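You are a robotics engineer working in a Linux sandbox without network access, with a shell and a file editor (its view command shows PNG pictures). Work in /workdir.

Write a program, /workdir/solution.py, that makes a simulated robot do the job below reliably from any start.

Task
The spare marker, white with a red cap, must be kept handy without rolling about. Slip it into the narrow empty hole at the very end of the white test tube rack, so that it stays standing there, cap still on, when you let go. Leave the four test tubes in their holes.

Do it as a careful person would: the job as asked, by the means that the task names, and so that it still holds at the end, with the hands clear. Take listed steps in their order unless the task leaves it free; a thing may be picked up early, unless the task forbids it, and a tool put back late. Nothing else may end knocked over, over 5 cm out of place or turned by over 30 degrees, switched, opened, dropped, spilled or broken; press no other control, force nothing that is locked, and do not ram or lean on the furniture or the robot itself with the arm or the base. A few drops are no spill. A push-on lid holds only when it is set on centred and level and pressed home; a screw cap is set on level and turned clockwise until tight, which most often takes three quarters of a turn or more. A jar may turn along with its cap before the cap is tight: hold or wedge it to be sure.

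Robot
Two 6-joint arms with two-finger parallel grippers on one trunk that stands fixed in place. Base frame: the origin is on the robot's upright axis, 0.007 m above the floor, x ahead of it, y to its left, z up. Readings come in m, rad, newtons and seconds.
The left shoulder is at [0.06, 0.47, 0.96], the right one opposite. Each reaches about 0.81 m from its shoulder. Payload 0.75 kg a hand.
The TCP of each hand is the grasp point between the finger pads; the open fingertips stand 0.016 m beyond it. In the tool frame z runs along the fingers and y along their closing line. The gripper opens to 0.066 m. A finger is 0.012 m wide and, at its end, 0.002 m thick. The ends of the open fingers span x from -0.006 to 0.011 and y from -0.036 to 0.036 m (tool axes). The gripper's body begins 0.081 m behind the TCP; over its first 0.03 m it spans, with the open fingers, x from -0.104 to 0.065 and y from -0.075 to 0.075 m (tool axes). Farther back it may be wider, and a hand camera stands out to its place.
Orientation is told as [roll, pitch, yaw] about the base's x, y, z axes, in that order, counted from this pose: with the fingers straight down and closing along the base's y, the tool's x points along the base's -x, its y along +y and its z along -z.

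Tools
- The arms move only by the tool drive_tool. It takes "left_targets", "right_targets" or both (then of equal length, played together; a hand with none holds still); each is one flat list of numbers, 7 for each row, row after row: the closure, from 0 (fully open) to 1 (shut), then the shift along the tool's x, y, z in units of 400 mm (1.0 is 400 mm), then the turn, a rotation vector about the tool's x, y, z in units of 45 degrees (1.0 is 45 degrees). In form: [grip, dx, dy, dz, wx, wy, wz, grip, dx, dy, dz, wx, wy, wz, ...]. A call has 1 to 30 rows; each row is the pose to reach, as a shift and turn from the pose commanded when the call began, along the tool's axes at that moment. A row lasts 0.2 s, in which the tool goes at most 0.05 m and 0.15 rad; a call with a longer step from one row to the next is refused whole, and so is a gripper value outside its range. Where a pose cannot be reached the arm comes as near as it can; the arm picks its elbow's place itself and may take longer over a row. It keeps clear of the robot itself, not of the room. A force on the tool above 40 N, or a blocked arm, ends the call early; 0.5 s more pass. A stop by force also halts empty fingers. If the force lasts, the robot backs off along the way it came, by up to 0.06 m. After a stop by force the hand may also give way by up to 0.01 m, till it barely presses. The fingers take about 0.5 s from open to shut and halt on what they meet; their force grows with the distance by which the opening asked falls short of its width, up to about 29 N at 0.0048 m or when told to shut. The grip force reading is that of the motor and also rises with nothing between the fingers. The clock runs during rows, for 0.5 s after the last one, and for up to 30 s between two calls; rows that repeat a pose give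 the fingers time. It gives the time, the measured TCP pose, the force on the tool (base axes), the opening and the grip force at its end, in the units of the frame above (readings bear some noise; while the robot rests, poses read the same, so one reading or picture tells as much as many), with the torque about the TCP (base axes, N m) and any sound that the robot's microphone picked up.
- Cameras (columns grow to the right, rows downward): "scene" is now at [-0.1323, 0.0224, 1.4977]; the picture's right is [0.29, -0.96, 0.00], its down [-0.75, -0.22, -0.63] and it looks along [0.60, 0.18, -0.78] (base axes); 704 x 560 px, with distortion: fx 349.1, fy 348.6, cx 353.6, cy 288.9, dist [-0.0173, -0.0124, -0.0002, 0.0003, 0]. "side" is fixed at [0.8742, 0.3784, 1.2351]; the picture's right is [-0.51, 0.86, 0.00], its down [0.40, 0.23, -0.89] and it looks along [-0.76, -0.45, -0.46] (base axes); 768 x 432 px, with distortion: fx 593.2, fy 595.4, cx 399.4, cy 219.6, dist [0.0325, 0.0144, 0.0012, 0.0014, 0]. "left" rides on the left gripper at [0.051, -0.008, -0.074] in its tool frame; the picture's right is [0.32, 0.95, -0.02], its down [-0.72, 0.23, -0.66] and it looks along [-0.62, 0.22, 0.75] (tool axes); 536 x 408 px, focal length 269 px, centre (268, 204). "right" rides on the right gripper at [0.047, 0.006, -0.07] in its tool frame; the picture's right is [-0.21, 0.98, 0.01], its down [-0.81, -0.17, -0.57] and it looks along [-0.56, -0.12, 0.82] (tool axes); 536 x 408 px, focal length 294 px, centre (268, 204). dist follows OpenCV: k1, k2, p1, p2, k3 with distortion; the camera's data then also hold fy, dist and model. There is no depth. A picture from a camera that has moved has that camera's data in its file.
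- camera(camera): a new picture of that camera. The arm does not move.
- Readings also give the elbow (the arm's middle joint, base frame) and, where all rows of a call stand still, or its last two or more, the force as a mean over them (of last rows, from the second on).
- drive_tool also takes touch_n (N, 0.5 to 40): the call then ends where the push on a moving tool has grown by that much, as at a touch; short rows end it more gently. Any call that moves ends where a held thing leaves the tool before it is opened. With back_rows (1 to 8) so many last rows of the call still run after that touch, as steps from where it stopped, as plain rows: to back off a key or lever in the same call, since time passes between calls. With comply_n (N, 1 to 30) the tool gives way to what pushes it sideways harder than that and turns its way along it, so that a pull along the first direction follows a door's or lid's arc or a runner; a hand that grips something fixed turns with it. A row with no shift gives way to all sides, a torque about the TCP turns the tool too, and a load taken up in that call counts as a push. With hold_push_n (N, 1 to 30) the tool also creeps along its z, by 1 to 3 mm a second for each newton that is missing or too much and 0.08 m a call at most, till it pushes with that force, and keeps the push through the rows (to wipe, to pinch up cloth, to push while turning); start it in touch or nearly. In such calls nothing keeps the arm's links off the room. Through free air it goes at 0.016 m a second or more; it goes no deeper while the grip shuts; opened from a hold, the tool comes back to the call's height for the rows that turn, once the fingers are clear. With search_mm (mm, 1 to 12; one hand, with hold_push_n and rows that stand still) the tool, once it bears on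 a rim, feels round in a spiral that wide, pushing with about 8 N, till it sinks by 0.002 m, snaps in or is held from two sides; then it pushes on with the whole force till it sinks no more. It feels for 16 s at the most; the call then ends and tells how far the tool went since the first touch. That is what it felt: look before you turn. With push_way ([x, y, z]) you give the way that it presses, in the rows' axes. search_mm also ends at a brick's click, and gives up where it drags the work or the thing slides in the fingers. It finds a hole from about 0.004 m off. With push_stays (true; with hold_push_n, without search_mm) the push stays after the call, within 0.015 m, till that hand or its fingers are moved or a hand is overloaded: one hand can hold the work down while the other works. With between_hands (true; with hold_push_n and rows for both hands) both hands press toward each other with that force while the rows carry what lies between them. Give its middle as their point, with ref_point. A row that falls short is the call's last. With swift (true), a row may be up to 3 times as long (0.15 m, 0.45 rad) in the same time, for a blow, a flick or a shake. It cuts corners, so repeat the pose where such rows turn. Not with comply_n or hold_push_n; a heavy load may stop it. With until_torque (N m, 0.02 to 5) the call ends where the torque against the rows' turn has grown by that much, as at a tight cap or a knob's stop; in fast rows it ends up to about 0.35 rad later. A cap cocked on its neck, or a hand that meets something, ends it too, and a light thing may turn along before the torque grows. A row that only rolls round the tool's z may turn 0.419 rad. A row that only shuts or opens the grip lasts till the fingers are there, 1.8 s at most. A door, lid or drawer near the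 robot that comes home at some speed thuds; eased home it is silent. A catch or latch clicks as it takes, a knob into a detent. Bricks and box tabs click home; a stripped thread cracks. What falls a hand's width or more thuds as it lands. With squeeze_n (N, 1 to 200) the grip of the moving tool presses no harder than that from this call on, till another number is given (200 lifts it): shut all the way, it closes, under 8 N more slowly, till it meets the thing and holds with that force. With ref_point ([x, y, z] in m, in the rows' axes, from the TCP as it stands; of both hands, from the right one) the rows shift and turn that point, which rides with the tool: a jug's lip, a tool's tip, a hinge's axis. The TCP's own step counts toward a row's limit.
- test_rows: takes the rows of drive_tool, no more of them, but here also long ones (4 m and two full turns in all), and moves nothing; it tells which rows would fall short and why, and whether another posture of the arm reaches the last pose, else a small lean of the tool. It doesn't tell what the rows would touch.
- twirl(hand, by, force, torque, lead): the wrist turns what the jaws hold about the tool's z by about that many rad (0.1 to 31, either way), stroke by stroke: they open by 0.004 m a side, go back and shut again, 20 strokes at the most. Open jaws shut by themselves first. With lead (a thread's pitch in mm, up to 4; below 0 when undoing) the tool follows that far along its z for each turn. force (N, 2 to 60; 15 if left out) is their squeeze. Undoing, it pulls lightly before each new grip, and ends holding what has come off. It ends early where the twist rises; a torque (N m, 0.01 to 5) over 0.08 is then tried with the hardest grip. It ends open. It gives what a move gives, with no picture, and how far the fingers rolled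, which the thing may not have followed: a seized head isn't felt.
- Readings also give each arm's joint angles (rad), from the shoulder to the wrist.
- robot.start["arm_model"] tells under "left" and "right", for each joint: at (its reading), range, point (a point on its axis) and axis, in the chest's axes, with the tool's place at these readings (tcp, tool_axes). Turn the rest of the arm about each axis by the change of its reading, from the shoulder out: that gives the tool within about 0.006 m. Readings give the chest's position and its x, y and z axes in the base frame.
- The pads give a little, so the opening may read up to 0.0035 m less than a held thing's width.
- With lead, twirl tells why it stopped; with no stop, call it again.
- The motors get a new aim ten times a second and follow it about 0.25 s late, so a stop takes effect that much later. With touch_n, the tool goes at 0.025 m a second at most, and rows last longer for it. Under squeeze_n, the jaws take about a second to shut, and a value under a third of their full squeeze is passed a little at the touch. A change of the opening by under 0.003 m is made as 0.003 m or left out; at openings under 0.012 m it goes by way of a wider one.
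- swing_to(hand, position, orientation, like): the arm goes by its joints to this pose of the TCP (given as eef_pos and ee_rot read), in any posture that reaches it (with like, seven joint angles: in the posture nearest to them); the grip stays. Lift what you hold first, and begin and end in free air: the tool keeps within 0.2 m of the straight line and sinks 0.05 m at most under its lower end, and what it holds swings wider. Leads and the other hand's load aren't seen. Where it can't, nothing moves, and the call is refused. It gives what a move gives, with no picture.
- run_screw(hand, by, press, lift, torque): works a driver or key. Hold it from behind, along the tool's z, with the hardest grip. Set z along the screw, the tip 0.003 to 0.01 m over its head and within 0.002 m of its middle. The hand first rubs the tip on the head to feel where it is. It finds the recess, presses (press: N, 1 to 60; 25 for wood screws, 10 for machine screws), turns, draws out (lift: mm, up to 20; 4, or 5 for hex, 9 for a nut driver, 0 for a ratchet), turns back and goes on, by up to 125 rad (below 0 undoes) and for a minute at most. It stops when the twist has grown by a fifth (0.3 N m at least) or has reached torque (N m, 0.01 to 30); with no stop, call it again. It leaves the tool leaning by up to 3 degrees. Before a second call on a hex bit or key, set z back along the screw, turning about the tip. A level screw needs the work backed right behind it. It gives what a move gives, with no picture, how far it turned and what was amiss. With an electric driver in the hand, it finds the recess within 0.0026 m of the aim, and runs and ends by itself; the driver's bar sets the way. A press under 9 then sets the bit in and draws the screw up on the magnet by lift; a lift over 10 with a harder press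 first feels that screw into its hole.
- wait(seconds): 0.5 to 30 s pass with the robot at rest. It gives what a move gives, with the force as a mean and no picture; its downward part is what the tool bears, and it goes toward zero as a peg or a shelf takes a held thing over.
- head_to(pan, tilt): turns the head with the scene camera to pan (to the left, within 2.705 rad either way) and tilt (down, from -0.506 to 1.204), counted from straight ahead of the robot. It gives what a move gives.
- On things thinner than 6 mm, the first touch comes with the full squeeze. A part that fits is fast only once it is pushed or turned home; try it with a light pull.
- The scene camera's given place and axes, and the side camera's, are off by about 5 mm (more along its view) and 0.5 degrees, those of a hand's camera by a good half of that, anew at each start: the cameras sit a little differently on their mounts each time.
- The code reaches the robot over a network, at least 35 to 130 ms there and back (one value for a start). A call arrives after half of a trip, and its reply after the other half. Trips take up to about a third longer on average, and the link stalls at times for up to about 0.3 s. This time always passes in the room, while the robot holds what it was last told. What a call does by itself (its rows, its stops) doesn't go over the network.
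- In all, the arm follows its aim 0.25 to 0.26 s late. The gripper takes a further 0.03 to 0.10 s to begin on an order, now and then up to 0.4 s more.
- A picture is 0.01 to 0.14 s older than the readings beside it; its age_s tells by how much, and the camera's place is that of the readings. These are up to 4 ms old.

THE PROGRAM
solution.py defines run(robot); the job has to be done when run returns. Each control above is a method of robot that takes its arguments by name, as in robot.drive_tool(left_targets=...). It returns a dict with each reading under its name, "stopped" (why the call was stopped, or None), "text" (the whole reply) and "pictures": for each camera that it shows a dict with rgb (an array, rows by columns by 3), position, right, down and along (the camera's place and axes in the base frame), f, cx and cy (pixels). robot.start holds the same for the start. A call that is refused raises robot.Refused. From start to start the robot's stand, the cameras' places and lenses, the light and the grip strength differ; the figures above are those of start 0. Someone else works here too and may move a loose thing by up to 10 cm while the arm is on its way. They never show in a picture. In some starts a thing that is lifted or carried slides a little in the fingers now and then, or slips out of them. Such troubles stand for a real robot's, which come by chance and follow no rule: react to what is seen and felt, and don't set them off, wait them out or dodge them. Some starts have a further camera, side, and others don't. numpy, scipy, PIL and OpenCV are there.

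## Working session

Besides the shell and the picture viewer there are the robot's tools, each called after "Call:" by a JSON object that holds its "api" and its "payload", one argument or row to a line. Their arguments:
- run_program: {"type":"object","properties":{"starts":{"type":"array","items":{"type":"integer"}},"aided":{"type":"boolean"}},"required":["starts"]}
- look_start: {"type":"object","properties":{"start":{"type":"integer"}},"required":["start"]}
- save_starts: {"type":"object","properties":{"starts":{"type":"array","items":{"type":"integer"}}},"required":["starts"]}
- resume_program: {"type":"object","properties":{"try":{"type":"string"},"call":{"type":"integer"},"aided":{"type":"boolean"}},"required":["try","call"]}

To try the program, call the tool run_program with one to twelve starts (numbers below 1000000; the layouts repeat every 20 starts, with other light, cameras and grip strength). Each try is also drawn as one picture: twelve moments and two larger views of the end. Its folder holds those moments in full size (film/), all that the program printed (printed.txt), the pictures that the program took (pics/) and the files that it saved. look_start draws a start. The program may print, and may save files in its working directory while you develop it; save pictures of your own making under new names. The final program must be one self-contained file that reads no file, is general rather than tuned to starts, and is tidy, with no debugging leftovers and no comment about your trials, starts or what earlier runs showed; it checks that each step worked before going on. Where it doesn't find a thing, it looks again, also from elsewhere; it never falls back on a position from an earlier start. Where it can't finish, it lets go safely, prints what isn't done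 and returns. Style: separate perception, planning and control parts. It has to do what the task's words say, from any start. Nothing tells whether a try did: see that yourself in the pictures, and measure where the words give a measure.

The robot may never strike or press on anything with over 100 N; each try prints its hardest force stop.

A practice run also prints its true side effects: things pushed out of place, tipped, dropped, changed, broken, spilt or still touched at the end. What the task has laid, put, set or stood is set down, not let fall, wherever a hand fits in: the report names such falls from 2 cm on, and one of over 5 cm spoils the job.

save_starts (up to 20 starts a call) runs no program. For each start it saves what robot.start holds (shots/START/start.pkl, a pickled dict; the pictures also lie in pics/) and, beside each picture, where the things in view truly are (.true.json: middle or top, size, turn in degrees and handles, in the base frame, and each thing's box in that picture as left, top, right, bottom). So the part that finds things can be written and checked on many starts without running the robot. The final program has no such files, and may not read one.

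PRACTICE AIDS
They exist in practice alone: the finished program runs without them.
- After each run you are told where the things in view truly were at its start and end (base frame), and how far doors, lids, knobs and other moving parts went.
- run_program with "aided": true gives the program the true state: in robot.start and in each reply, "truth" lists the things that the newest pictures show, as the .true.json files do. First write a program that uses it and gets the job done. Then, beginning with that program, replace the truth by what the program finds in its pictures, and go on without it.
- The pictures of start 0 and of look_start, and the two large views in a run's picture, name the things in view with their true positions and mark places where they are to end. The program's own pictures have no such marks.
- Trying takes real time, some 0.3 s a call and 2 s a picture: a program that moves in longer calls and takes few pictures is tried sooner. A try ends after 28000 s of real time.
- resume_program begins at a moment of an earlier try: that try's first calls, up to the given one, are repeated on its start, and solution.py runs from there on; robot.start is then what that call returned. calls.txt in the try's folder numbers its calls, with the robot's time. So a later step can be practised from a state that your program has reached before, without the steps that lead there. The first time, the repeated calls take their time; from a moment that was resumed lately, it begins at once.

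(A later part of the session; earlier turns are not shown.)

Call:
{"api": "run_program", "payload": {
  "starts": [511,512,513,514,515,516,517,518,519,520,521,522]
}}

```text
start 511: the program ran to its end; ended at 134 s after 85 calls; force stops 0; side effects: none; picture: runs/018_start511/film.png
truly, at the start (base frame, m): marker middle [0.329, -0.009, 0.807], turned -90.0 degrees; sixth rack hole top [0.436, 0.13, 0.804], turned -91.0 degrees; test tube middle [0.439, 0.234, 0.879], turned -91.0 degrees; test tube middle [0.438, 0.208, 0.879], turned -91.0 degrees; test tube middle [0.439, 0.26, 0.879], turned -91.0 degrees; test tube middle [0.437, 0.182, 0.879], turned -91.0 degrees; test tube rack middle [0.438, 0.195, 0.837], turned -91.0 degrees; marker cap middle [0.277, -0.008, 0.807], turned -90.0 degrees; conical flask middle [0.581, 0.08, 0.872], turned -137.0 degrees; bottle cap middle [0.626, 0.46, 0.953], turned -33.0 degrees; lab beaker middle [0.652, 0.179, 0.847], turned -101.0 degrees; lab beaker middle [0.672, 0.298, 0.847], turned -76.0 degrees; stirring rod middle [0.497, -0.267, 0.803], turned -77.0 degrees; sample bottle middle [0.626, 0.46, 0.879], turned -33.0 degrees; bottle cap middle [0.602, 0.561, 0.953], turned -98.0 degrees; conical flask middle [0.646, -0.138, 0.872], turned -146.0 degrees
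truly, at the end (base frame, m): marker middle [0.439, 0.13, 0.866], turned 95.0 degrees; sixth rack hole top [0.437, 0.13, 0.804], turned -91.0 degrees; test tube middle [0.439, 0.26, 0.879], turned -91.0 degrees; test tube middle [0.439, 0.234, 0.879], turned -91.0 degrees; test tube middle [0.438, 0.208, 0.879], turned -91.0 degrees; test tube middle [0.438, 0.182, 0.879], turned -91.0 degrees; marker cap middle [0.439, 0.13, 0.919], turned 95.0 degrees; test tube rack middle [0.438, 0.195, 0.837], turned -91.0 degrees; stirring rod middle [0.497, -0.267, 0.803], turned -77.0 degrees; bottle cap middle [0.626, 0.46, 0.953], turned -33.0 degrees; bottle cap middle [0.602, 0.561, 0.953], turned -98.0 degrees; sample bottle middle [0.626, 0.46, 0.879], turned -33.0 degrees; distiller power switch middle [0.64, -0.483, 0.893], turned to -0.0 degrees (shut 0.0, open 50.0); dial middle [0.651, -0.349, 0.848], turned to 0.0 degrees (shut 0.0, open 355.0); sample bottle middle [0.602, 0.561, 0.879], turned -98.0 degrees; conical flask middle [0.581, 0.08, 0.872], turned -137.0 degrees
truly, parts that move: dial turns from 0 (shut) to 355 (open) degrees: 0 at the start, 0 to 0 on the way, 0 at the end; right glassware cupboard door turns from 0 (shut) to 108 (open) degrees: 0 at the start, 0 to 0 on the way, 0 at the end; distiller power switch turns from 0 (shut) to 50 (open) degrees: -0 at the start, -0 to -0 on the way, -0 at the end
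The marker stands in the end hole of the rack.

start 512: the program ran to its end; ended at 121 s after 66 calls; force stops 0; side effects: none; picture: runs/018_start512/film.png
truly, at the start (base frame, m): marker middle [0.304, -0.044, 0.799], turned -89.0 degrees; sixth rack hole top [0.43, 0.084, 0.796], turned -90.0 degrees; test tube middle [0.429, 0.214, 0.871], turned -90.0 degrees; test tube middle [0.429, 0.188, 0.871], turned -90.0 degrees; test tube middle [0.429, 0.162, 0.871], turned -90.0 degrees; test tube middle [0.429, 0.136, 0.871], turned -90.0 degrees; test tube rack middle [0.429, 0.149, 0.829], turned -90.0 degrees; marker cap middle [0.251, -0.045, 0.799], turned -89.0 degrees; lab beaker middle [0.554, 0.306, 0.839], turned 17.0 degrees; conical flask middle [0.542, 0.054, 0.864], turned -119.0 degrees; stirring rod middle [0.48, -0.295, 0.795], turned -94.0 degrees; lab beaker middle [0.618, 0.202, 0.839], turned -48.0 degrees; bottle cap middle [0.609, 0.432, 0.945], turned -128.0 degrees; conical flask middle [0.64, -0.157, 0.864], turned -62.0 degrees; sample bottle middle [0.609, 0.432, 0.871], turned -128.0 degrees; bottle cap middle [0.565, 0.531, 0.945], turned -97.0 degrees
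truly, at the end (base frame, m): marker middle [0.435, 0.084, 0.858], turned 101.0 degrees; sixth rack hole top [0.433, 0.084, 0.796], turned -89.0 degrees; test tube middle [0.429, 0.214, 0.871], turned -89.0 degrees; test tube middle [0.43, 0.188, 0.871], turned -89.0 degrees; test tube middle [0.431, 0.162, 0.871], turned -89.0 degrees; test tube middle [0.431, 0.136, 0.871], turned -89.0 degrees; marker cap middle [0.435, 0.084, 0.91], turned 101.0 degrees; stirring rod middle [0.48, -0.295, 0.795], turned -94.0 degrees; test tube rack middle [0.431, 0.149, 0.829], turned -89.0 degrees; bottle cap middle [0.609, 0.432, 0.945], turned -128.0 degrees; lab beaker middle [0.554, 0.306, 0.839], turned 17.0 degrees; sample bottle middle [0.609, 0.432, 0.871], turned -128.0 degrees; sample bottle middle [0.565, 0.531, 0.871], turned -97.0 degrees; dial middle [0.633, -0.377, 0.839], turned to 0.0 degrees (shut 0.0, open 355.0); distiller power switch middle [0.625, -0.512, 0.885], turned to -0.0 degrees (shut 0.0, open 50.0); lab beaker middle [0.618, 0.202, 0.839], turned -48.0 degrees
truly, parts that move: dial turns from 0 (shut) to 355 (open) degrees: 0 at the start, 0 to 0 on the way, 0 at the end; right glassware cupboard door turns from 0 (shut) to 108 (open) degrees: 0 at the start, 0 to 0 on the way, 0 at the end; distiller power switch turns from 0 (shut) to 50 (open) degrees: -0 at the start, -0 to -0 on the way, -0 at the end
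The marker stands in the end hole of the rack.

start 513: the program ran to its end; ended at 136 s after 84 calls; force stops 0; side effects: none; picture: runs/018_start513/film.png
truly, at the start (base frame, m): marker middle [0.334, 0.005, 0.813], turned -85.0 degrees; sixth rack hole top [0.438, 0.141, 0.809], turned -93.0 degrees; test tube middle [0.442, 0.219, 0.884], turned -93.0 degrees; test tube middle [0.441, 0.193, 0.884], turned -93.0 degrees; test tube middle [0.443, 0.245, 0.884], turned -93.0 degrees; test tube middle [0.445, 0.271, 0.884], turned -93.0 degrees; test tube rack middle [0.441, 0.206, 0.843], turned -93.0 degrees; marker cap middle [0.282, 0.0, 0.813], turned -85.0 degrees; lab beaker middle [0.557, 0.307, 0.853], turned -43.0 degrees; conical flask middle [0.67, 0.135, 0.878], turned -77.0 degrees; bottle cap middle [0.593, 0.499, 0.959], turned -139.0 degrees; stirring rod middle [0.527, -0.226, 0.809], turned -65.0 degrees; conical flask middle [0.617, -0.114, 0.878], turned -114.0 degrees; lab beaker middle [0.659, 0.389, 0.853], turned 35.0 degrees; sample bottle middle [0.593, 0.499, 0.884], turned -139.0 degrees; conical flask middle [0.667, -0.016, 0.878], turned -94.0 degrees
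truly, at the end (base frame, m): marker middle [0.438, 0.14, 0.872], turned 96.0 degrees; sixth rack hole top [0.438, 0.141, 0.809], turned -93.0 degrees; test tube middle [0.445, 0.271, 0.884], turned -93.0 degrees; test tube middle [0.443, 0.245, 0.884], turned -93.0 degrees; test tube middle [0.442, 0.219, 0.884], turned -93.0 degrees; test tube middle [0.441, 0.193, 0.884], turned -93.0 degrees; marker cap middle [0.438, 0.14, 0.924], turned 96.0 degrees; test tube rack middle [0.441, 0.206, 0.843], turned -93.0 degrees; lab beaker middle [0.557, 0.307, 0.853], turned -43.0 degrees; stirring rod middle [0.527, -0.226, 0.809], turned -65.0 degrees; sample bottle middle [0.593, 0.499, 0.884], turned -139.0 degrees; sample bottle middle [0.55, 0.599, 0.884], turned -92.0 degrees; lab beaker middle [0.659, 0.389, 0.853], turned 35.0 degrees; distiller power switch middle [0.691, -0.436, 0.899], turned to -0.0 degrees (shut 0.0, open 50.0); conical flask middle [0.617, -0.114, 0.878], turned -114.0 degrees
truly, parts that move: right glassware cupboard door turns from 0 (shut) to 108 (open) degrees: 0 at the start, 0 to 0 on the way, 0 at the end; distiller power switch turns from 0 (shut) to 50 (open) degrees: -0 at the start, -0 to -0 on the way, -0 at the end
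The marker stands in the end hole of the rack.

start 514: the program ran to its end; ended at 132 s after 72 calls; force stops 0; side effects: none; picture: runs/018_start514/film.png
truly, at the start (base frame, m): marker middle [0.361, -0.062, 0.802], turned -90.0 degrees; sixth rack hole top [0.503, 0.071, 0.799], turned -75.0 degrees; test tube middle [0.47, 0.197, 0.874], turned -75.0 degrees; test tube middle [0.476, 0.172, 0.874], turned -75.0 degrees; test tube middle [0.483, 0.147, 0.874], turned -75.0 degrees; test tube middle [0.49, 0.122, 0.874], turned -75.0 degrees; test tube rack middle [0.486, 0.134, 0.832], turned -75.0 degrees; marker cap middle [0.309, -0.062, 0.802], turned -90.0 degrees; lab beaker middle [0.68, 0.179, 0.842], turned -126.0 degrees; conical flask middle [0.682, 0.05, 0.867], turned -114.0 degrees; stirring rod middle [0.52, -0.302, 0.798], turned -79.0 degrees; conical flask middle [0.635, -0.196, 0.867], turned -114.0 degrees; bottle cap middle [0.678, 0.403, 0.948], turned -32.0 degrees; lab beaker middle [0.72, 0.273, 0.842], turned -37.0 degrees; sample bottle middle [0.678, 0.403, 0.874], turned -32.0 degrees; bottle cap middle [0.634, 0.508, 0.948], turned -98.0 degrees
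truly, at the end (base frame, m): marker middle [0.501, 0.073, 0.861], turned 95.0 degrees; sixth rack hole top [0.503, 0.071, 0.799], turned -75.0 degrees; test tube middle [0.47, 0.197, 0.874], turned -75.0 degrees; test tube middle [0.476, 0.172, 0.874], turned -75.0 degrees; test tube middle [0.483, 0.147, 0.874], turned -75.0 degrees; test tube middle [0.49, 0.122, 0.874], turned -75.0 degrees; stirring rod middle [0.52, -0.302, 0.798], turned -79.0 degrees; marker cap middle [0.501, 0.073, 0.913], turned 95.0 degrees; test tube rack middle [0.486, 0.134, 0.832], turned -75.0 degrees; bottle cap middle [0.634, 0.508, 0.948], turned -98.0 degrees; bottle cap middle [0.678, 0.403, 0.948], turned -32.0 degrees; conical flask middle [0.635, -0.196, 0.867], turned -114.0 degrees; sample bottle middle [0.634, 0.508, 0.874], turned -98.0 degrees; sample bottle middle [0.678, 0.403, 0.874], turned -32.0 degrees; dial middle [0.684, -0.402, 0.842], turned to 0.0 degrees (shut 0.0, open 355.0)
truly, parts that move: right glassware cupboard door turns from 0 (shut) to 108 (open) degrees: 0 at the start, 0 to 0 on the way, 0 at the end; left glassware cupboard door turns from 0 (shut) to 108 (open) degrees: 0 at the start, 0 to 0 on the way, 0 at the end; dial turns from 0 (shut) to 355 (open) degrees: 0 at the start, 0 to 0 on the way, 0 at the end
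The marker stands in the end hole of the rack.

start 515: the program ran to its end; ended at 127 s after 71 calls; force stops 0; side effects: none; picture: runs/018_start515/film.png
truly, at the start (base frame, m): marker middle [0.296, -0.091, 0.802], turned -92.0 degrees; sixth rack hole top [0.433, 0.051, 0.799], turned -82.0 degrees; test tube middle [0.423, 0.129, 0.874], turned -82.0 degrees; test tube middle [0.419, 0.154, 0.874], turned -82.0 degrees; test tube middle [0.426, 0.103, 0.874], turned -82.0 degrees; test tube middle [0.415, 0.18, 0.874], turned -82.0 degrees; test tube rack middle [0.424, 0.116, 0.832], turned -82.0 degrees; lab beaker middle [0.559, 0.125, 0.842], turned -51.0 degrees; conical flask middle [0.544, 0.023, 0.867], turned -98.0 degrees; conical flask middle [0.577, -0.188, 0.867], turned -69.0 degrees; stirring rod middle [0.51, -0.294, 0.798], turned -87.0 degrees; marker cap middle [0.244, -0.089, 0.802], turned -92.0 degrees; lab beaker middle [0.614, 0.265, 0.842], turned 24.0 degrees; conical flask middle [0.667, -0.128, 0.867], turned -82.0 degrees; dial middle [0.607, -0.442, 0.842], turned to 0.0 degrees (shut 0.0, open 355.0); sample bottle middle [0.604, 0.361, 0.874], turned -126.0 degrees
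truly, at the end (base frame, m): marker middle [0.431, 0.051, 0.861], turned 110.0 degrees; sixth rack hole top [0.433, 0.051, 0.799], turned -82.0 degrees; test tube middle [0.415, 0.18, 0.874], turned -82.0 degrees; test tube middle [0.419, 0.154, 0.874], turned -82.0 degrees; test tube middle [0.423, 0.129, 0.874], turned -82.0 degrees; test tube middle [0.426, 0.103, 0.874], turned -82.0 degrees; bottle cap middle [0.604, 0.361, 0.948], turned -126.0 degrees; marker cap middle [0.431, 0.051, 0.913], turned 110.0 degrees; test tube rack middle [0.424, 0.116, 0.832], turned -82.0 degrees; stirring rod middle [0.51, -0.294, 0.798], turned -87.0 degrees; sample bottle middle [0.604, 0.361, 0.874], turned -126.0 degrees; sample bottle middle [0.588, 0.469, 0.874], turned -100.0 degrees; conical flask middle [0.577, -0.188, 0.867], turned -69.0 degrees; lab beaker middle [0.614, 0.265, 0.842], turned 24.0 degrees; dial middle [0.607, -0.442, 0.842], turned to 0.0 degrees (shut 0.0, open 355.0); lab beaker middle [0.559, 0.125, 0.842], turned -51.0 degrees
truly, parts that move: dial turns from 0 (shut) to 355 (open) degrees: 0 at the start, 0 to 0 on the way, 0 at the end; right glassware cupboard door turns from 0 (shut) to 108 (open) degrees: 0 at the start, 0 to 0 on the way, 0 at the end
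The marker stands in the end hole of the rack.

start 516: the program ran to its end; ended at 145 s after 83 calls; force stops 0; side effects: none; picture: runs/018_start516/film.png
truly, at the start (base frame, m): marker middle [0.311, 0.009, 0.798], turned -86.0 degrees; sixth rack hole top [0.403, 0.149, 0.795], turned -100.0 degrees; test tube middle [0.416, 0.226, 0.87], turned -100.0 degrees; test tube middle [0.421, 0.251, 0.87], turned -100.0 degrees; test tube middle [0.412, 0.2, 0.87], turned -100.0 degrees; test tube middle [0.425, 0.277, 0.87], turned -100.0 degrees; test tube rack middle [0.414, 0.213, 0.829], turned -100.0 degrees; marker cap middle [0.259, 0.005, 0.798], turned -86.0 degrees; conical flask middle [0.538, 0.185, 0.864], turned -100.0 degrees; lab beaker middle [0.572, 0.368, 0.839], turned -15.0 degrees; lab beaker middle [0.631, 0.274, 0.839], turned -136.0 degrees; bottle cap middle [0.579, 0.506, 0.945], turned -100.0 degrees; sample bottle middle [0.579, 0.506, 0.87], turned -100.0 degrees; conical flask middle [0.61, -0.106, 0.864], turned -89.0 degrees; conical flask middle [0.618, 0.006, 0.864], turned -33.0 degrees; bottle cap middle [0.536, 0.6, 0.945], turned -93.0 degrees
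truly, at the end (base frame, m): marker middle [0.401, 0.152, 0.858], turned 104.0 degrees; sixth rack hole top [0.403, 0.149, 0.795], turned -100.0 degrees; test tube middle [0.425, 0.277, 0.87], turned -100.0 degrees; test tube middle [0.421, 0.252, 0.87], turned -100.0 degrees; test tube middle [0.416, 0.226, 0.87], turned -100.0 degrees; marker cap middle [0.401, 0.152, 0.91], turned 104.0 degrees; test tube middle [0.412, 0.2, 0.87], turned -100.0 degrees; test tube rack middle [0.414, 0.213, 0.829], turned -100.0 degrees; bottle cap middle [0.579, 0.506, 0.945], turned -100.0 degrees; conical flask middle [0.538, 0.185, 0.864], turned -100.0 degrees; lab beaker middle [0.572, 0.368, 0.839], turned -15.0 degrees; stirring rod middle [0.547, -0.258, 0.795], turned -64.0 degrees; bottle cap middle [0.536, 0.6, 0.945], turned -93.0 degrees; sample bottle middle [0.579, 0.506, 0.87], turned -100.0 degrees; lab beaker middle [0.631, 0.274, 0.839], turned -136.0 degrees; distiller power switch middle [0.661, -0.437, 0.884], turned to -0.0 degrees (shut 0.0, open 50.0)
truly, parts that move: distiller power switch turns from 0 (shut) to 50 (open) degrees: -0 at the start, -0 to -0 on the way, -0 at the end; right glassware cupboard door turns from 0 (shut) to 108 (open) degrees: 0 at the start, 0 to 0 on the way, 0 at the end
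The marker stands in the end hole of the rack.

start 517: the program ran to its end; ended at 129 s after 67 calls; force stops 0; side effects: none; picture: runs/018_start517/film.png
truly, at the start (base frame, m): marker middle [0.33, -0.032, 0.814], turned -84.0 degrees; sixth rack hole top [0.432, 0.13, 0.811], turned -89.0 degrees; test tube middle [0.43, 0.208, 0.886], turned -89.0 degrees; test tube middle [0.43, 0.234, 0.886], turned -89.0 degrees; test tube middle [0.431, 0.182, 0.886], turned -89.0 degrees; test tube middle [0.429, 0.26, 0.886], turned -89.0 degrees; marker cap middle [0.278, -0.038, 0.814], turned -84.0 degrees; test tube rack middle [0.431, 0.195, 0.845], turned -89.0 degrees; lab beaker middle [0.539, 0.258, 0.855], turned -88.0 degrees; stirring rod middle [0.51, -0.22, 0.811], turned -96.0 degrees; conical flask middle [0.569, 0.102, 0.88], turned -57.0 degrees; conical flask middle [0.621, -0.114, 0.88], turned -125.0 degrees; bottle cap middle [0.569, 0.474, 0.961], turned -109.0 degrees; sample bottle middle [0.569, 0.474, 0.886], turned -109.0 degrees; lab beaker middle [0.668, 0.319, 0.855], turned 1.0 degrees; conical flask middle [0.697, 0.031, 0.88], turned -106.0 degrees
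truly, at the end (base frame, m): marker middle [0.433, 0.13, 0.874], turned 97.0 degrees; sixth rack hole top [0.432, 0.13, 0.811], turned -89.0 degrees; test tube middle [0.429, 0.26, 0.886], turned -89.0 degrees; test tube middle [0.43, 0.234, 0.886], turned -89.0 degrees; test tube middle [0.43, 0.208, 0.886], turned -89.0 degrees; test tube middle [0.431, 0.182, 0.886], turned -89.0 degrees; marker cap middle [0.433, 0.13, 0.926], turned 97.0 degrees; test tube rack middle [0.431, 0.195, 0.845], turned -89.0 degrees; bottle cap middle [0.569, 0.474, 0.961], turned -109.0 degrees; lab beaker middle [0.539, 0.258, 0.855], turned -88.0 degrees; bottle cap middle [0.536, 0.565, 0.961], turned -91.0 degrees; sample bottle middle [0.569, 0.474, 0.886], turned -109.0 degrees; stirring rod middle [0.51, -0.22, 0.811], turned -96.0 degrees; sample bottle middle [0.536, 0.565, 0.886], turned -91.0 degrees; conical flask middle [0.569, 0.102, 0.88], turned -57.0 degrees; bottle cap middle [0.555, 0.668, 0.961], turned -73.0 degrees
truly, parts that move: right glassware cupboard door turns from 0 (shut) to 108 (open) degrees: 0 at the start, 0 to 0 on the way, 0 at the end
The marker stands in the end hole of the rack.

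start 518: the program ran to its end; ended at 131 s after 73 calls; force stops 0; side effects: none; picture: runs/018_start518/film.png
truly, at the start (base frame, m): marker middle [0.308, 0.015, 0.812], turned -87.0 degrees; sixth rack hole top [0.431, 0.167, 0.809], turned -69.0 degrees; test tube middle [0.385, 0.289, 0.884], turned -69.0 degrees; test tube middle [0.394, 0.264, 0.884], turned -69.0 degrees; test tube middle [0.403, 0.24, 0.884], turned -69.0 degrees; test tube middle [0.412, 0.216, 0.884], turned -69.0 degrees; bottle cap middle [0.586, 0.491, 0.958], turned -113.0 degrees; test tube rack middle [0.408, 0.228, 0.842], turned -69.0 degrees; marker cap middle [0.256, 0.012, 0.812], turned -87.0 degrees; sample bottle middle [0.586, 0.491, 0.884], turned -113.0 degrees; bottle cap middle [0.544, 0.601, 0.958], turned -94.0 degrees; lab beaker middle [0.636, 0.399, 0.852], turned -25.0 degrees; lab beaker middle [0.634, 0.287, 0.852], turned -71.0 degrees; sample bottle middle [0.544, 0.601, 0.884], turned -94.0 degrees; conical flask middle [0.59, 0.024, 0.877], turned -19.0 degrees; conical flask middle [0.648, 0.13, 0.877], turned -139.0 degrees
truly, at the end (base frame, m): marker middle [0.43, 0.169, 0.871], turned 45.0 degrees; sixth rack hole top [0.431, 0.167, 0.809], turned -69.0 degrees; test tube middle [0.385, 0.289, 0.884], turned -69.0 degrees; test tube middle [0.394, 0.264, 0.884], turned -69.0 degrees; test tube middle [0.403, 0.24, 0.884], turned -69.0 degrees; test tube middle [0.412, 0.216, 0.884], turned -69.0 degrees; marker cap middle [0.43, 0.169, 0.924], turned 45.0 degrees; test tube rack middle [0.408, 0.228, 0.842], turned -69.0 degrees; bottle cap middle [0.586, 0.491, 0.958], turned -113.0 degrees; stirring rod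 middle [0.524, -0.247, 0.808], turned -80.0 degrees; bottle cap middle [0.544, 0.601, 0.958], turned -94.0 degrees; sample bottle middle [0.586, 0.491, 0.884], turned -113.0 degrees; distiller power switch middle [0.649, -0.438, 0.898], turned to -0.0 degrees (shut 0.0, open 50.0); lab beaker middle [0.634, 0.287, 0.852], turned -71.0 degrees; dial middle [0.651, -0.304, 0.853], turned to 0.0 degrees (shut 0.0, open 355.0); lab beaker middle [0.636, 0.399, 0.852], turned -25.0 degrees
truly, parts that move: distiller power switch turns from 0 (shut) to 50 (open) degrees: -0 at the start, -0 to -0 on the way, -0 at the end; dial turns from 0 (shut) to 355 (open) degrees: 0 at the start, 0 to 0 on the way, 0 at the end; right glassware cupboard door turns from 0 (shut) to 108 (open) degrees: 0 at the start, 0 to 0 on the way, 0 at the end; left glassware cupboard door turns from 0 (shut) to 108 (open) degrees: 0 at the start, 0 to 0 on the way, 0 at the end
The marker stands in the end hole of the rack.

start 519: the program ran to its end; ended at 137 s after 76 calls; force stops 0; side effects: none; picture: runs/018_start519/film.png
truly, at the start (base frame, m): marker middle [0.323, -0.024, 0.809], turned -84.0 degrees; sixth rack hole top [0.432, 0.135, 0.805], turned -71.0 degrees; marker cap middle [0.271, -0.029, 0.809], turned -84.0 degrees; test tube middle [0.416, 0.184, 0.881], turned -71.0 degrees; test tube middle [0.408, 0.209, 0.881], turned -71.0 degrees; test tube middle [0.399, 0.234, 0.881], turned -71.0 degrees; test tube middle [0.391, 0.258, 0.881], turned -71.0 degrees; stirring rod middle [0.545, -0.156, 0.805], turned -59.0 degrees; test tube rack middle [0.412, 0.197, 0.839], turned -71.0 degrees; conical flask middle [0.566, 0.079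, 0.874], turned -138.0 degrees; conical flask middle [0.62, -0.11, 0.874], turned -93.0 degrees; lab beaker middle [0.539, 0.221, 0.849], turned -125.0 degrees; conical flask middle [0.696, -0.01, 0.874], turned -52.0 degrees; lab beaker middle [0.564, 0.34, 0.849], turned 18.0 degrees; bottle cap middle [0.567, 0.464, 0.955], turned -28.0 degrees; marker middle [0.722, -0.211, 0.809], turned 76.0 degrees
truly, at the end (base frame, m): marker middle [0.431, 0.136, 0.868], turned 99.0 degrees; sixth rack hole top [0.432, 0.135, 0.805], turned -71.0 degrees; test tube middle [0.391, 0.258, 0.881], turned -71.0 degrees; test tube middle [0.399, 0.234, 0.881], turned -71.0 degrees; test tube middle [0.408, 0.209, 0.881], turned -71.0 degrees; test tube middle [0.416, 0.184, 0.881], turned -71.0 degrees; marker cap middle [0.431, 0.136, 0.92], turned 99.0 degrees; test tube rack middle [0.412, 0.197, 0.839], turned -71.0 degrees; bottle cap middle [0.567, 0.464, 0.955], turned -28.0 degrees; lab beaker middle [0.539, 0.221, 0.849], turned -125.0 degrees; lab beaker middle [0.564, 0.34, 0.849], turned 18.0 degrees; bottle cap middle [0.535, 0.572, 0.955], turned -92.0 degrees; sample bottle middle [0.567, 0.464, 0.88], turned -28.0 degrees; sample bottle middle [0.535, 0.572, 0.88], turned -92.0 degrees; stirring rod middle [0.545, -0.156, 0.805], turned -59.0 degrees; conical flask middle [0.566, 0.079, 0.874], turned -138.0 degrees
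truly, parts that move: dial turns from 0 (shut) to 355 (open) degrees: 0 at the start, 0 to 0 on the way, 0 at the end
The marker stands in the end hole of the rack.

start 520: the program ran to its end; ended at 122 s after 69 calls; force stops 0; side effects: none; picture: runs/018_start520/film.png
truly, at the start (base frame, m): marker middle [0.376, -0.014, 0.8], turned -91.0 degrees; sixth rack hole top [0.491, 0.123, 0.797], turned -87.0 degrees; test tube middle [0.487, 0.201, 0.872], turned -87.0 degrees; test tube middle [0.488, 0.175, 0.872], turned -87.0 degrees; marker cap middle [0.324, -0.013, 0.8], turned -91.0 degrees; test tube middle [0.485, 0.227, 0.872], turned -87.0 degrees; test tube middle [0.484, 0.253, 0.872], turned -87.0 degrees; test tube rack middle [0.488, 0.188, 0.83], turned -87.0 degrees; stirring rod middle [0.567, -0.275, 0.796], turned -87.0 degrees; conical flask middle [0.658, -0.128, 0.865], turned -121.0 degrees; conical flask middle [0.63, 0.108, 0.865], turned -116.0 degrees; lab beaker middle [0.646, 0.322, 0.84], turned -24.0 degrees
truly, at the end (base frame, m): marker middle [0.492, 0.123, 0.859], turned 31.0 degrees; sixth rack hole top [0.491, 0.123, 0.797], turned -87.0 degrees; test tube middle [0.484, 0.253, 0.872], turned -87.0 degrees; test tube middle [0.485, 0.227, 0.872], turned -87.0 degrees; test tube middle [0.487, 0.201, 0.872], turned -87.0 degrees; test tube middle [0.488, 0.175, 0.872], turned -87.0 degrees; marker cap middle [0.492, 0.123, 0.911], turned 31.0 degrees; test tube rack middle [0.488, 0.188, 0.83], turned -87.0 degrees; stirring rod middle [0.567, -0.275, 0.796], turned -87.0 degrees; lab beaker middle [0.646, 0.322, 0.84], turned -24.0 degrees; bottle cap middle [0.688, 0.456,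 0.946], turned -79.0 degrees
truly, parts that move: right glassware cupboard door turns from 0 (shut) to 108 (open) degrees: 0 at the start, 0 to 0 on the way, 0 at the end; left glassware cupboard door turns from 0 (shut) to 108 (open) degrees: 0 at the start, 0 to 0 on the way, 0 at the end
The marker stands in the end hole of the rack.

start 521: the program ran to its end; ended at 125 s after 75 calls; force stops 0; side effects: none; picture: runs/018_start521/film.png
truly, at the start (base frame, m): marker middle [0.364, -0.003, 0.8], turned -89.0 degrees; sixth rack hole top [0.48, 0.139, 0.797], turned -89.0 degrees; marker cap middle [0.312, -0.004, 0.8], turned -89.0 degrees; test tube middle [0.478, 0.191, 0.872], turned -89.0 degrees; test tube middle [0.478, 0.217, 0.872], turned -89.0 degrees; test tube middle [0.477, 0.243, 0.872], turned -89.0 degrees; test tube middle [0.476, 0.269, 0.872], turned -89.0 degrees; test tube rack middle [0.478, 0.204, 0.83], turned -89.0 degrees; stirring rod middle [0.541, -0.276, 0.796], turned -120.0 degrees; lab beaker middle [0.663, 0.224, 0.84], turned -76.0 degrees; conical flask middle [0.663, -0.134, 0.865], turned -104.0 degrees; conical flask middle [0.689, 0.111, 0.865], turned -55.0 degrees
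truly, at the end (base frame, m): marker middle [0.479, 0.13, 0.859], turned 23.0 degrees; sixth rack hole top [0.48, 0.133, 0.797], turned -88.0 degrees; test tube middle [0.477, 0.263, 0.872], turned -88.0 degrees; test tube middle [0.477, 0.237, 0.872], turned -88.0 degrees; test tube middle [0.478, 0.211, 0.872], turned -88.0 degrees; test tube middle [0.479, 0.185, 0.872], turned -88.0 degrees; marker cap middle [0.479, 0.13, 0.912], turned 23.0 degrees; test tube rack middle [0.478, 0.198, 0.83], turned -88.0 degrees; stirring rod middle [0.541, -0.276, 0.796], turned -120.0 degrees; bottle cap middle [0.664, 0.48, 0.946], turned -66.0 degrees; sample bottle middle [0.664, 0.48, 0.872], turned -66.0 degrees; lab beaker middle [0.663, 0.224, 0.84], turned -76.0 degrees; sample bottle middle [0.622, 0.574, 0.872], turned -97.0 degrees
truly, parts that move: right glassware cupboard door turns from 0 (shut) to 108 (open) degrees: 0 at the start, 0 to 0 on the way, 0 at the end; left glassware cupboard door turns from 0 (shut) to 108 (open) degrees: 0 at the start, 0 to 0 on the way, 0 at the end
The marker stands in the end hole of the rack.

start 522: the program ran to its end; ended at 126 s after 74 calls; force stops 0; side effects: none; picture: runs/018_start522/film.png
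truly, at the start (base frame, m): marker middle [0.345, -0.052, 0.806], turned -83.0 degrees; sixth rack hole top [0.428, 0.097, 0.803], turned -91.0 degrees; test tube middle [0.429, 0.149, 0.878], turned -91.0 degrees; test tube middle [0.43, 0.175, 0.878], turned -91.0 degrees; test tube middle [0.431, 0.201, 0.878], turned -91.0 degrees; test tube middle [0.431, 0.227, 0.878], turned -91.0 degrees; marker cap middle [0.293, -0.058, 0.806], turned -83.0 degrees; test tube rack middle [0.43, 0.162, 0.836], turned -91.0 degrees; conical flask middle [0.585, 0.141, 0.871], turned -20.0 degrees; lab beaker middle [0.556, 0.261, 0.846], turned -138.0 degrees; stirring rod middle [0.587, -0.199, 0.802], turned -67.0 degrees; conical flask middle [0.643, -0.04, 0.871], turned -86.0 degrees; conical flask middle [0.694, -0.139, 0.871], turned -52.0 degrees; sample bottle middle [0.598, 0.452, 0.878], turned -67.0 degrees
truly, at the end (base frame, m): marker middle [0.431, 0.097, 0.865], turned 100.0 degrees; sixth rack hole top [0.428, 0.097, 0.803], turned -91.0 degrees; test tube middle [0.431, 0.227, 0.878], turned -91.0 degrees; test tube middle [0.431, 0.201, 0.878], turned -91.0 degrees; test tube middle [0.43, 0.175, 0.878], turned -91.0 degrees; test tube middle [0.429, 0.149, 0.878], turned -91.0 degrees; marker cap middle [0.431, 0.097, 0.918], turned 100.0 degrees; test tube rack middle [0.43, 0.162, 0.836], turned -91.0 degrees; lab beaker middle [0.556, 0.261, 0.846], turned -138.0 degrees; sample bottle middle [0.598, 0.452, 0.878], turned -67.0 degrees; sample bottle middle [0.546, 0.547, 0.878], turned -91.0 degrees; conical flask middle [0.585, 0.141, 0.871], turned -20.0 degrees; stirring rod middle [0.587, -0.199, 0.802], turned -67.0 degrees
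truly, parts that move: right glassware cupboard door turns from 0 (shut) to 108 (open) degrees: 0 at the start, 0 to 0 on the way, 0 at the end
The marker stands in the end hole of the rack.
```

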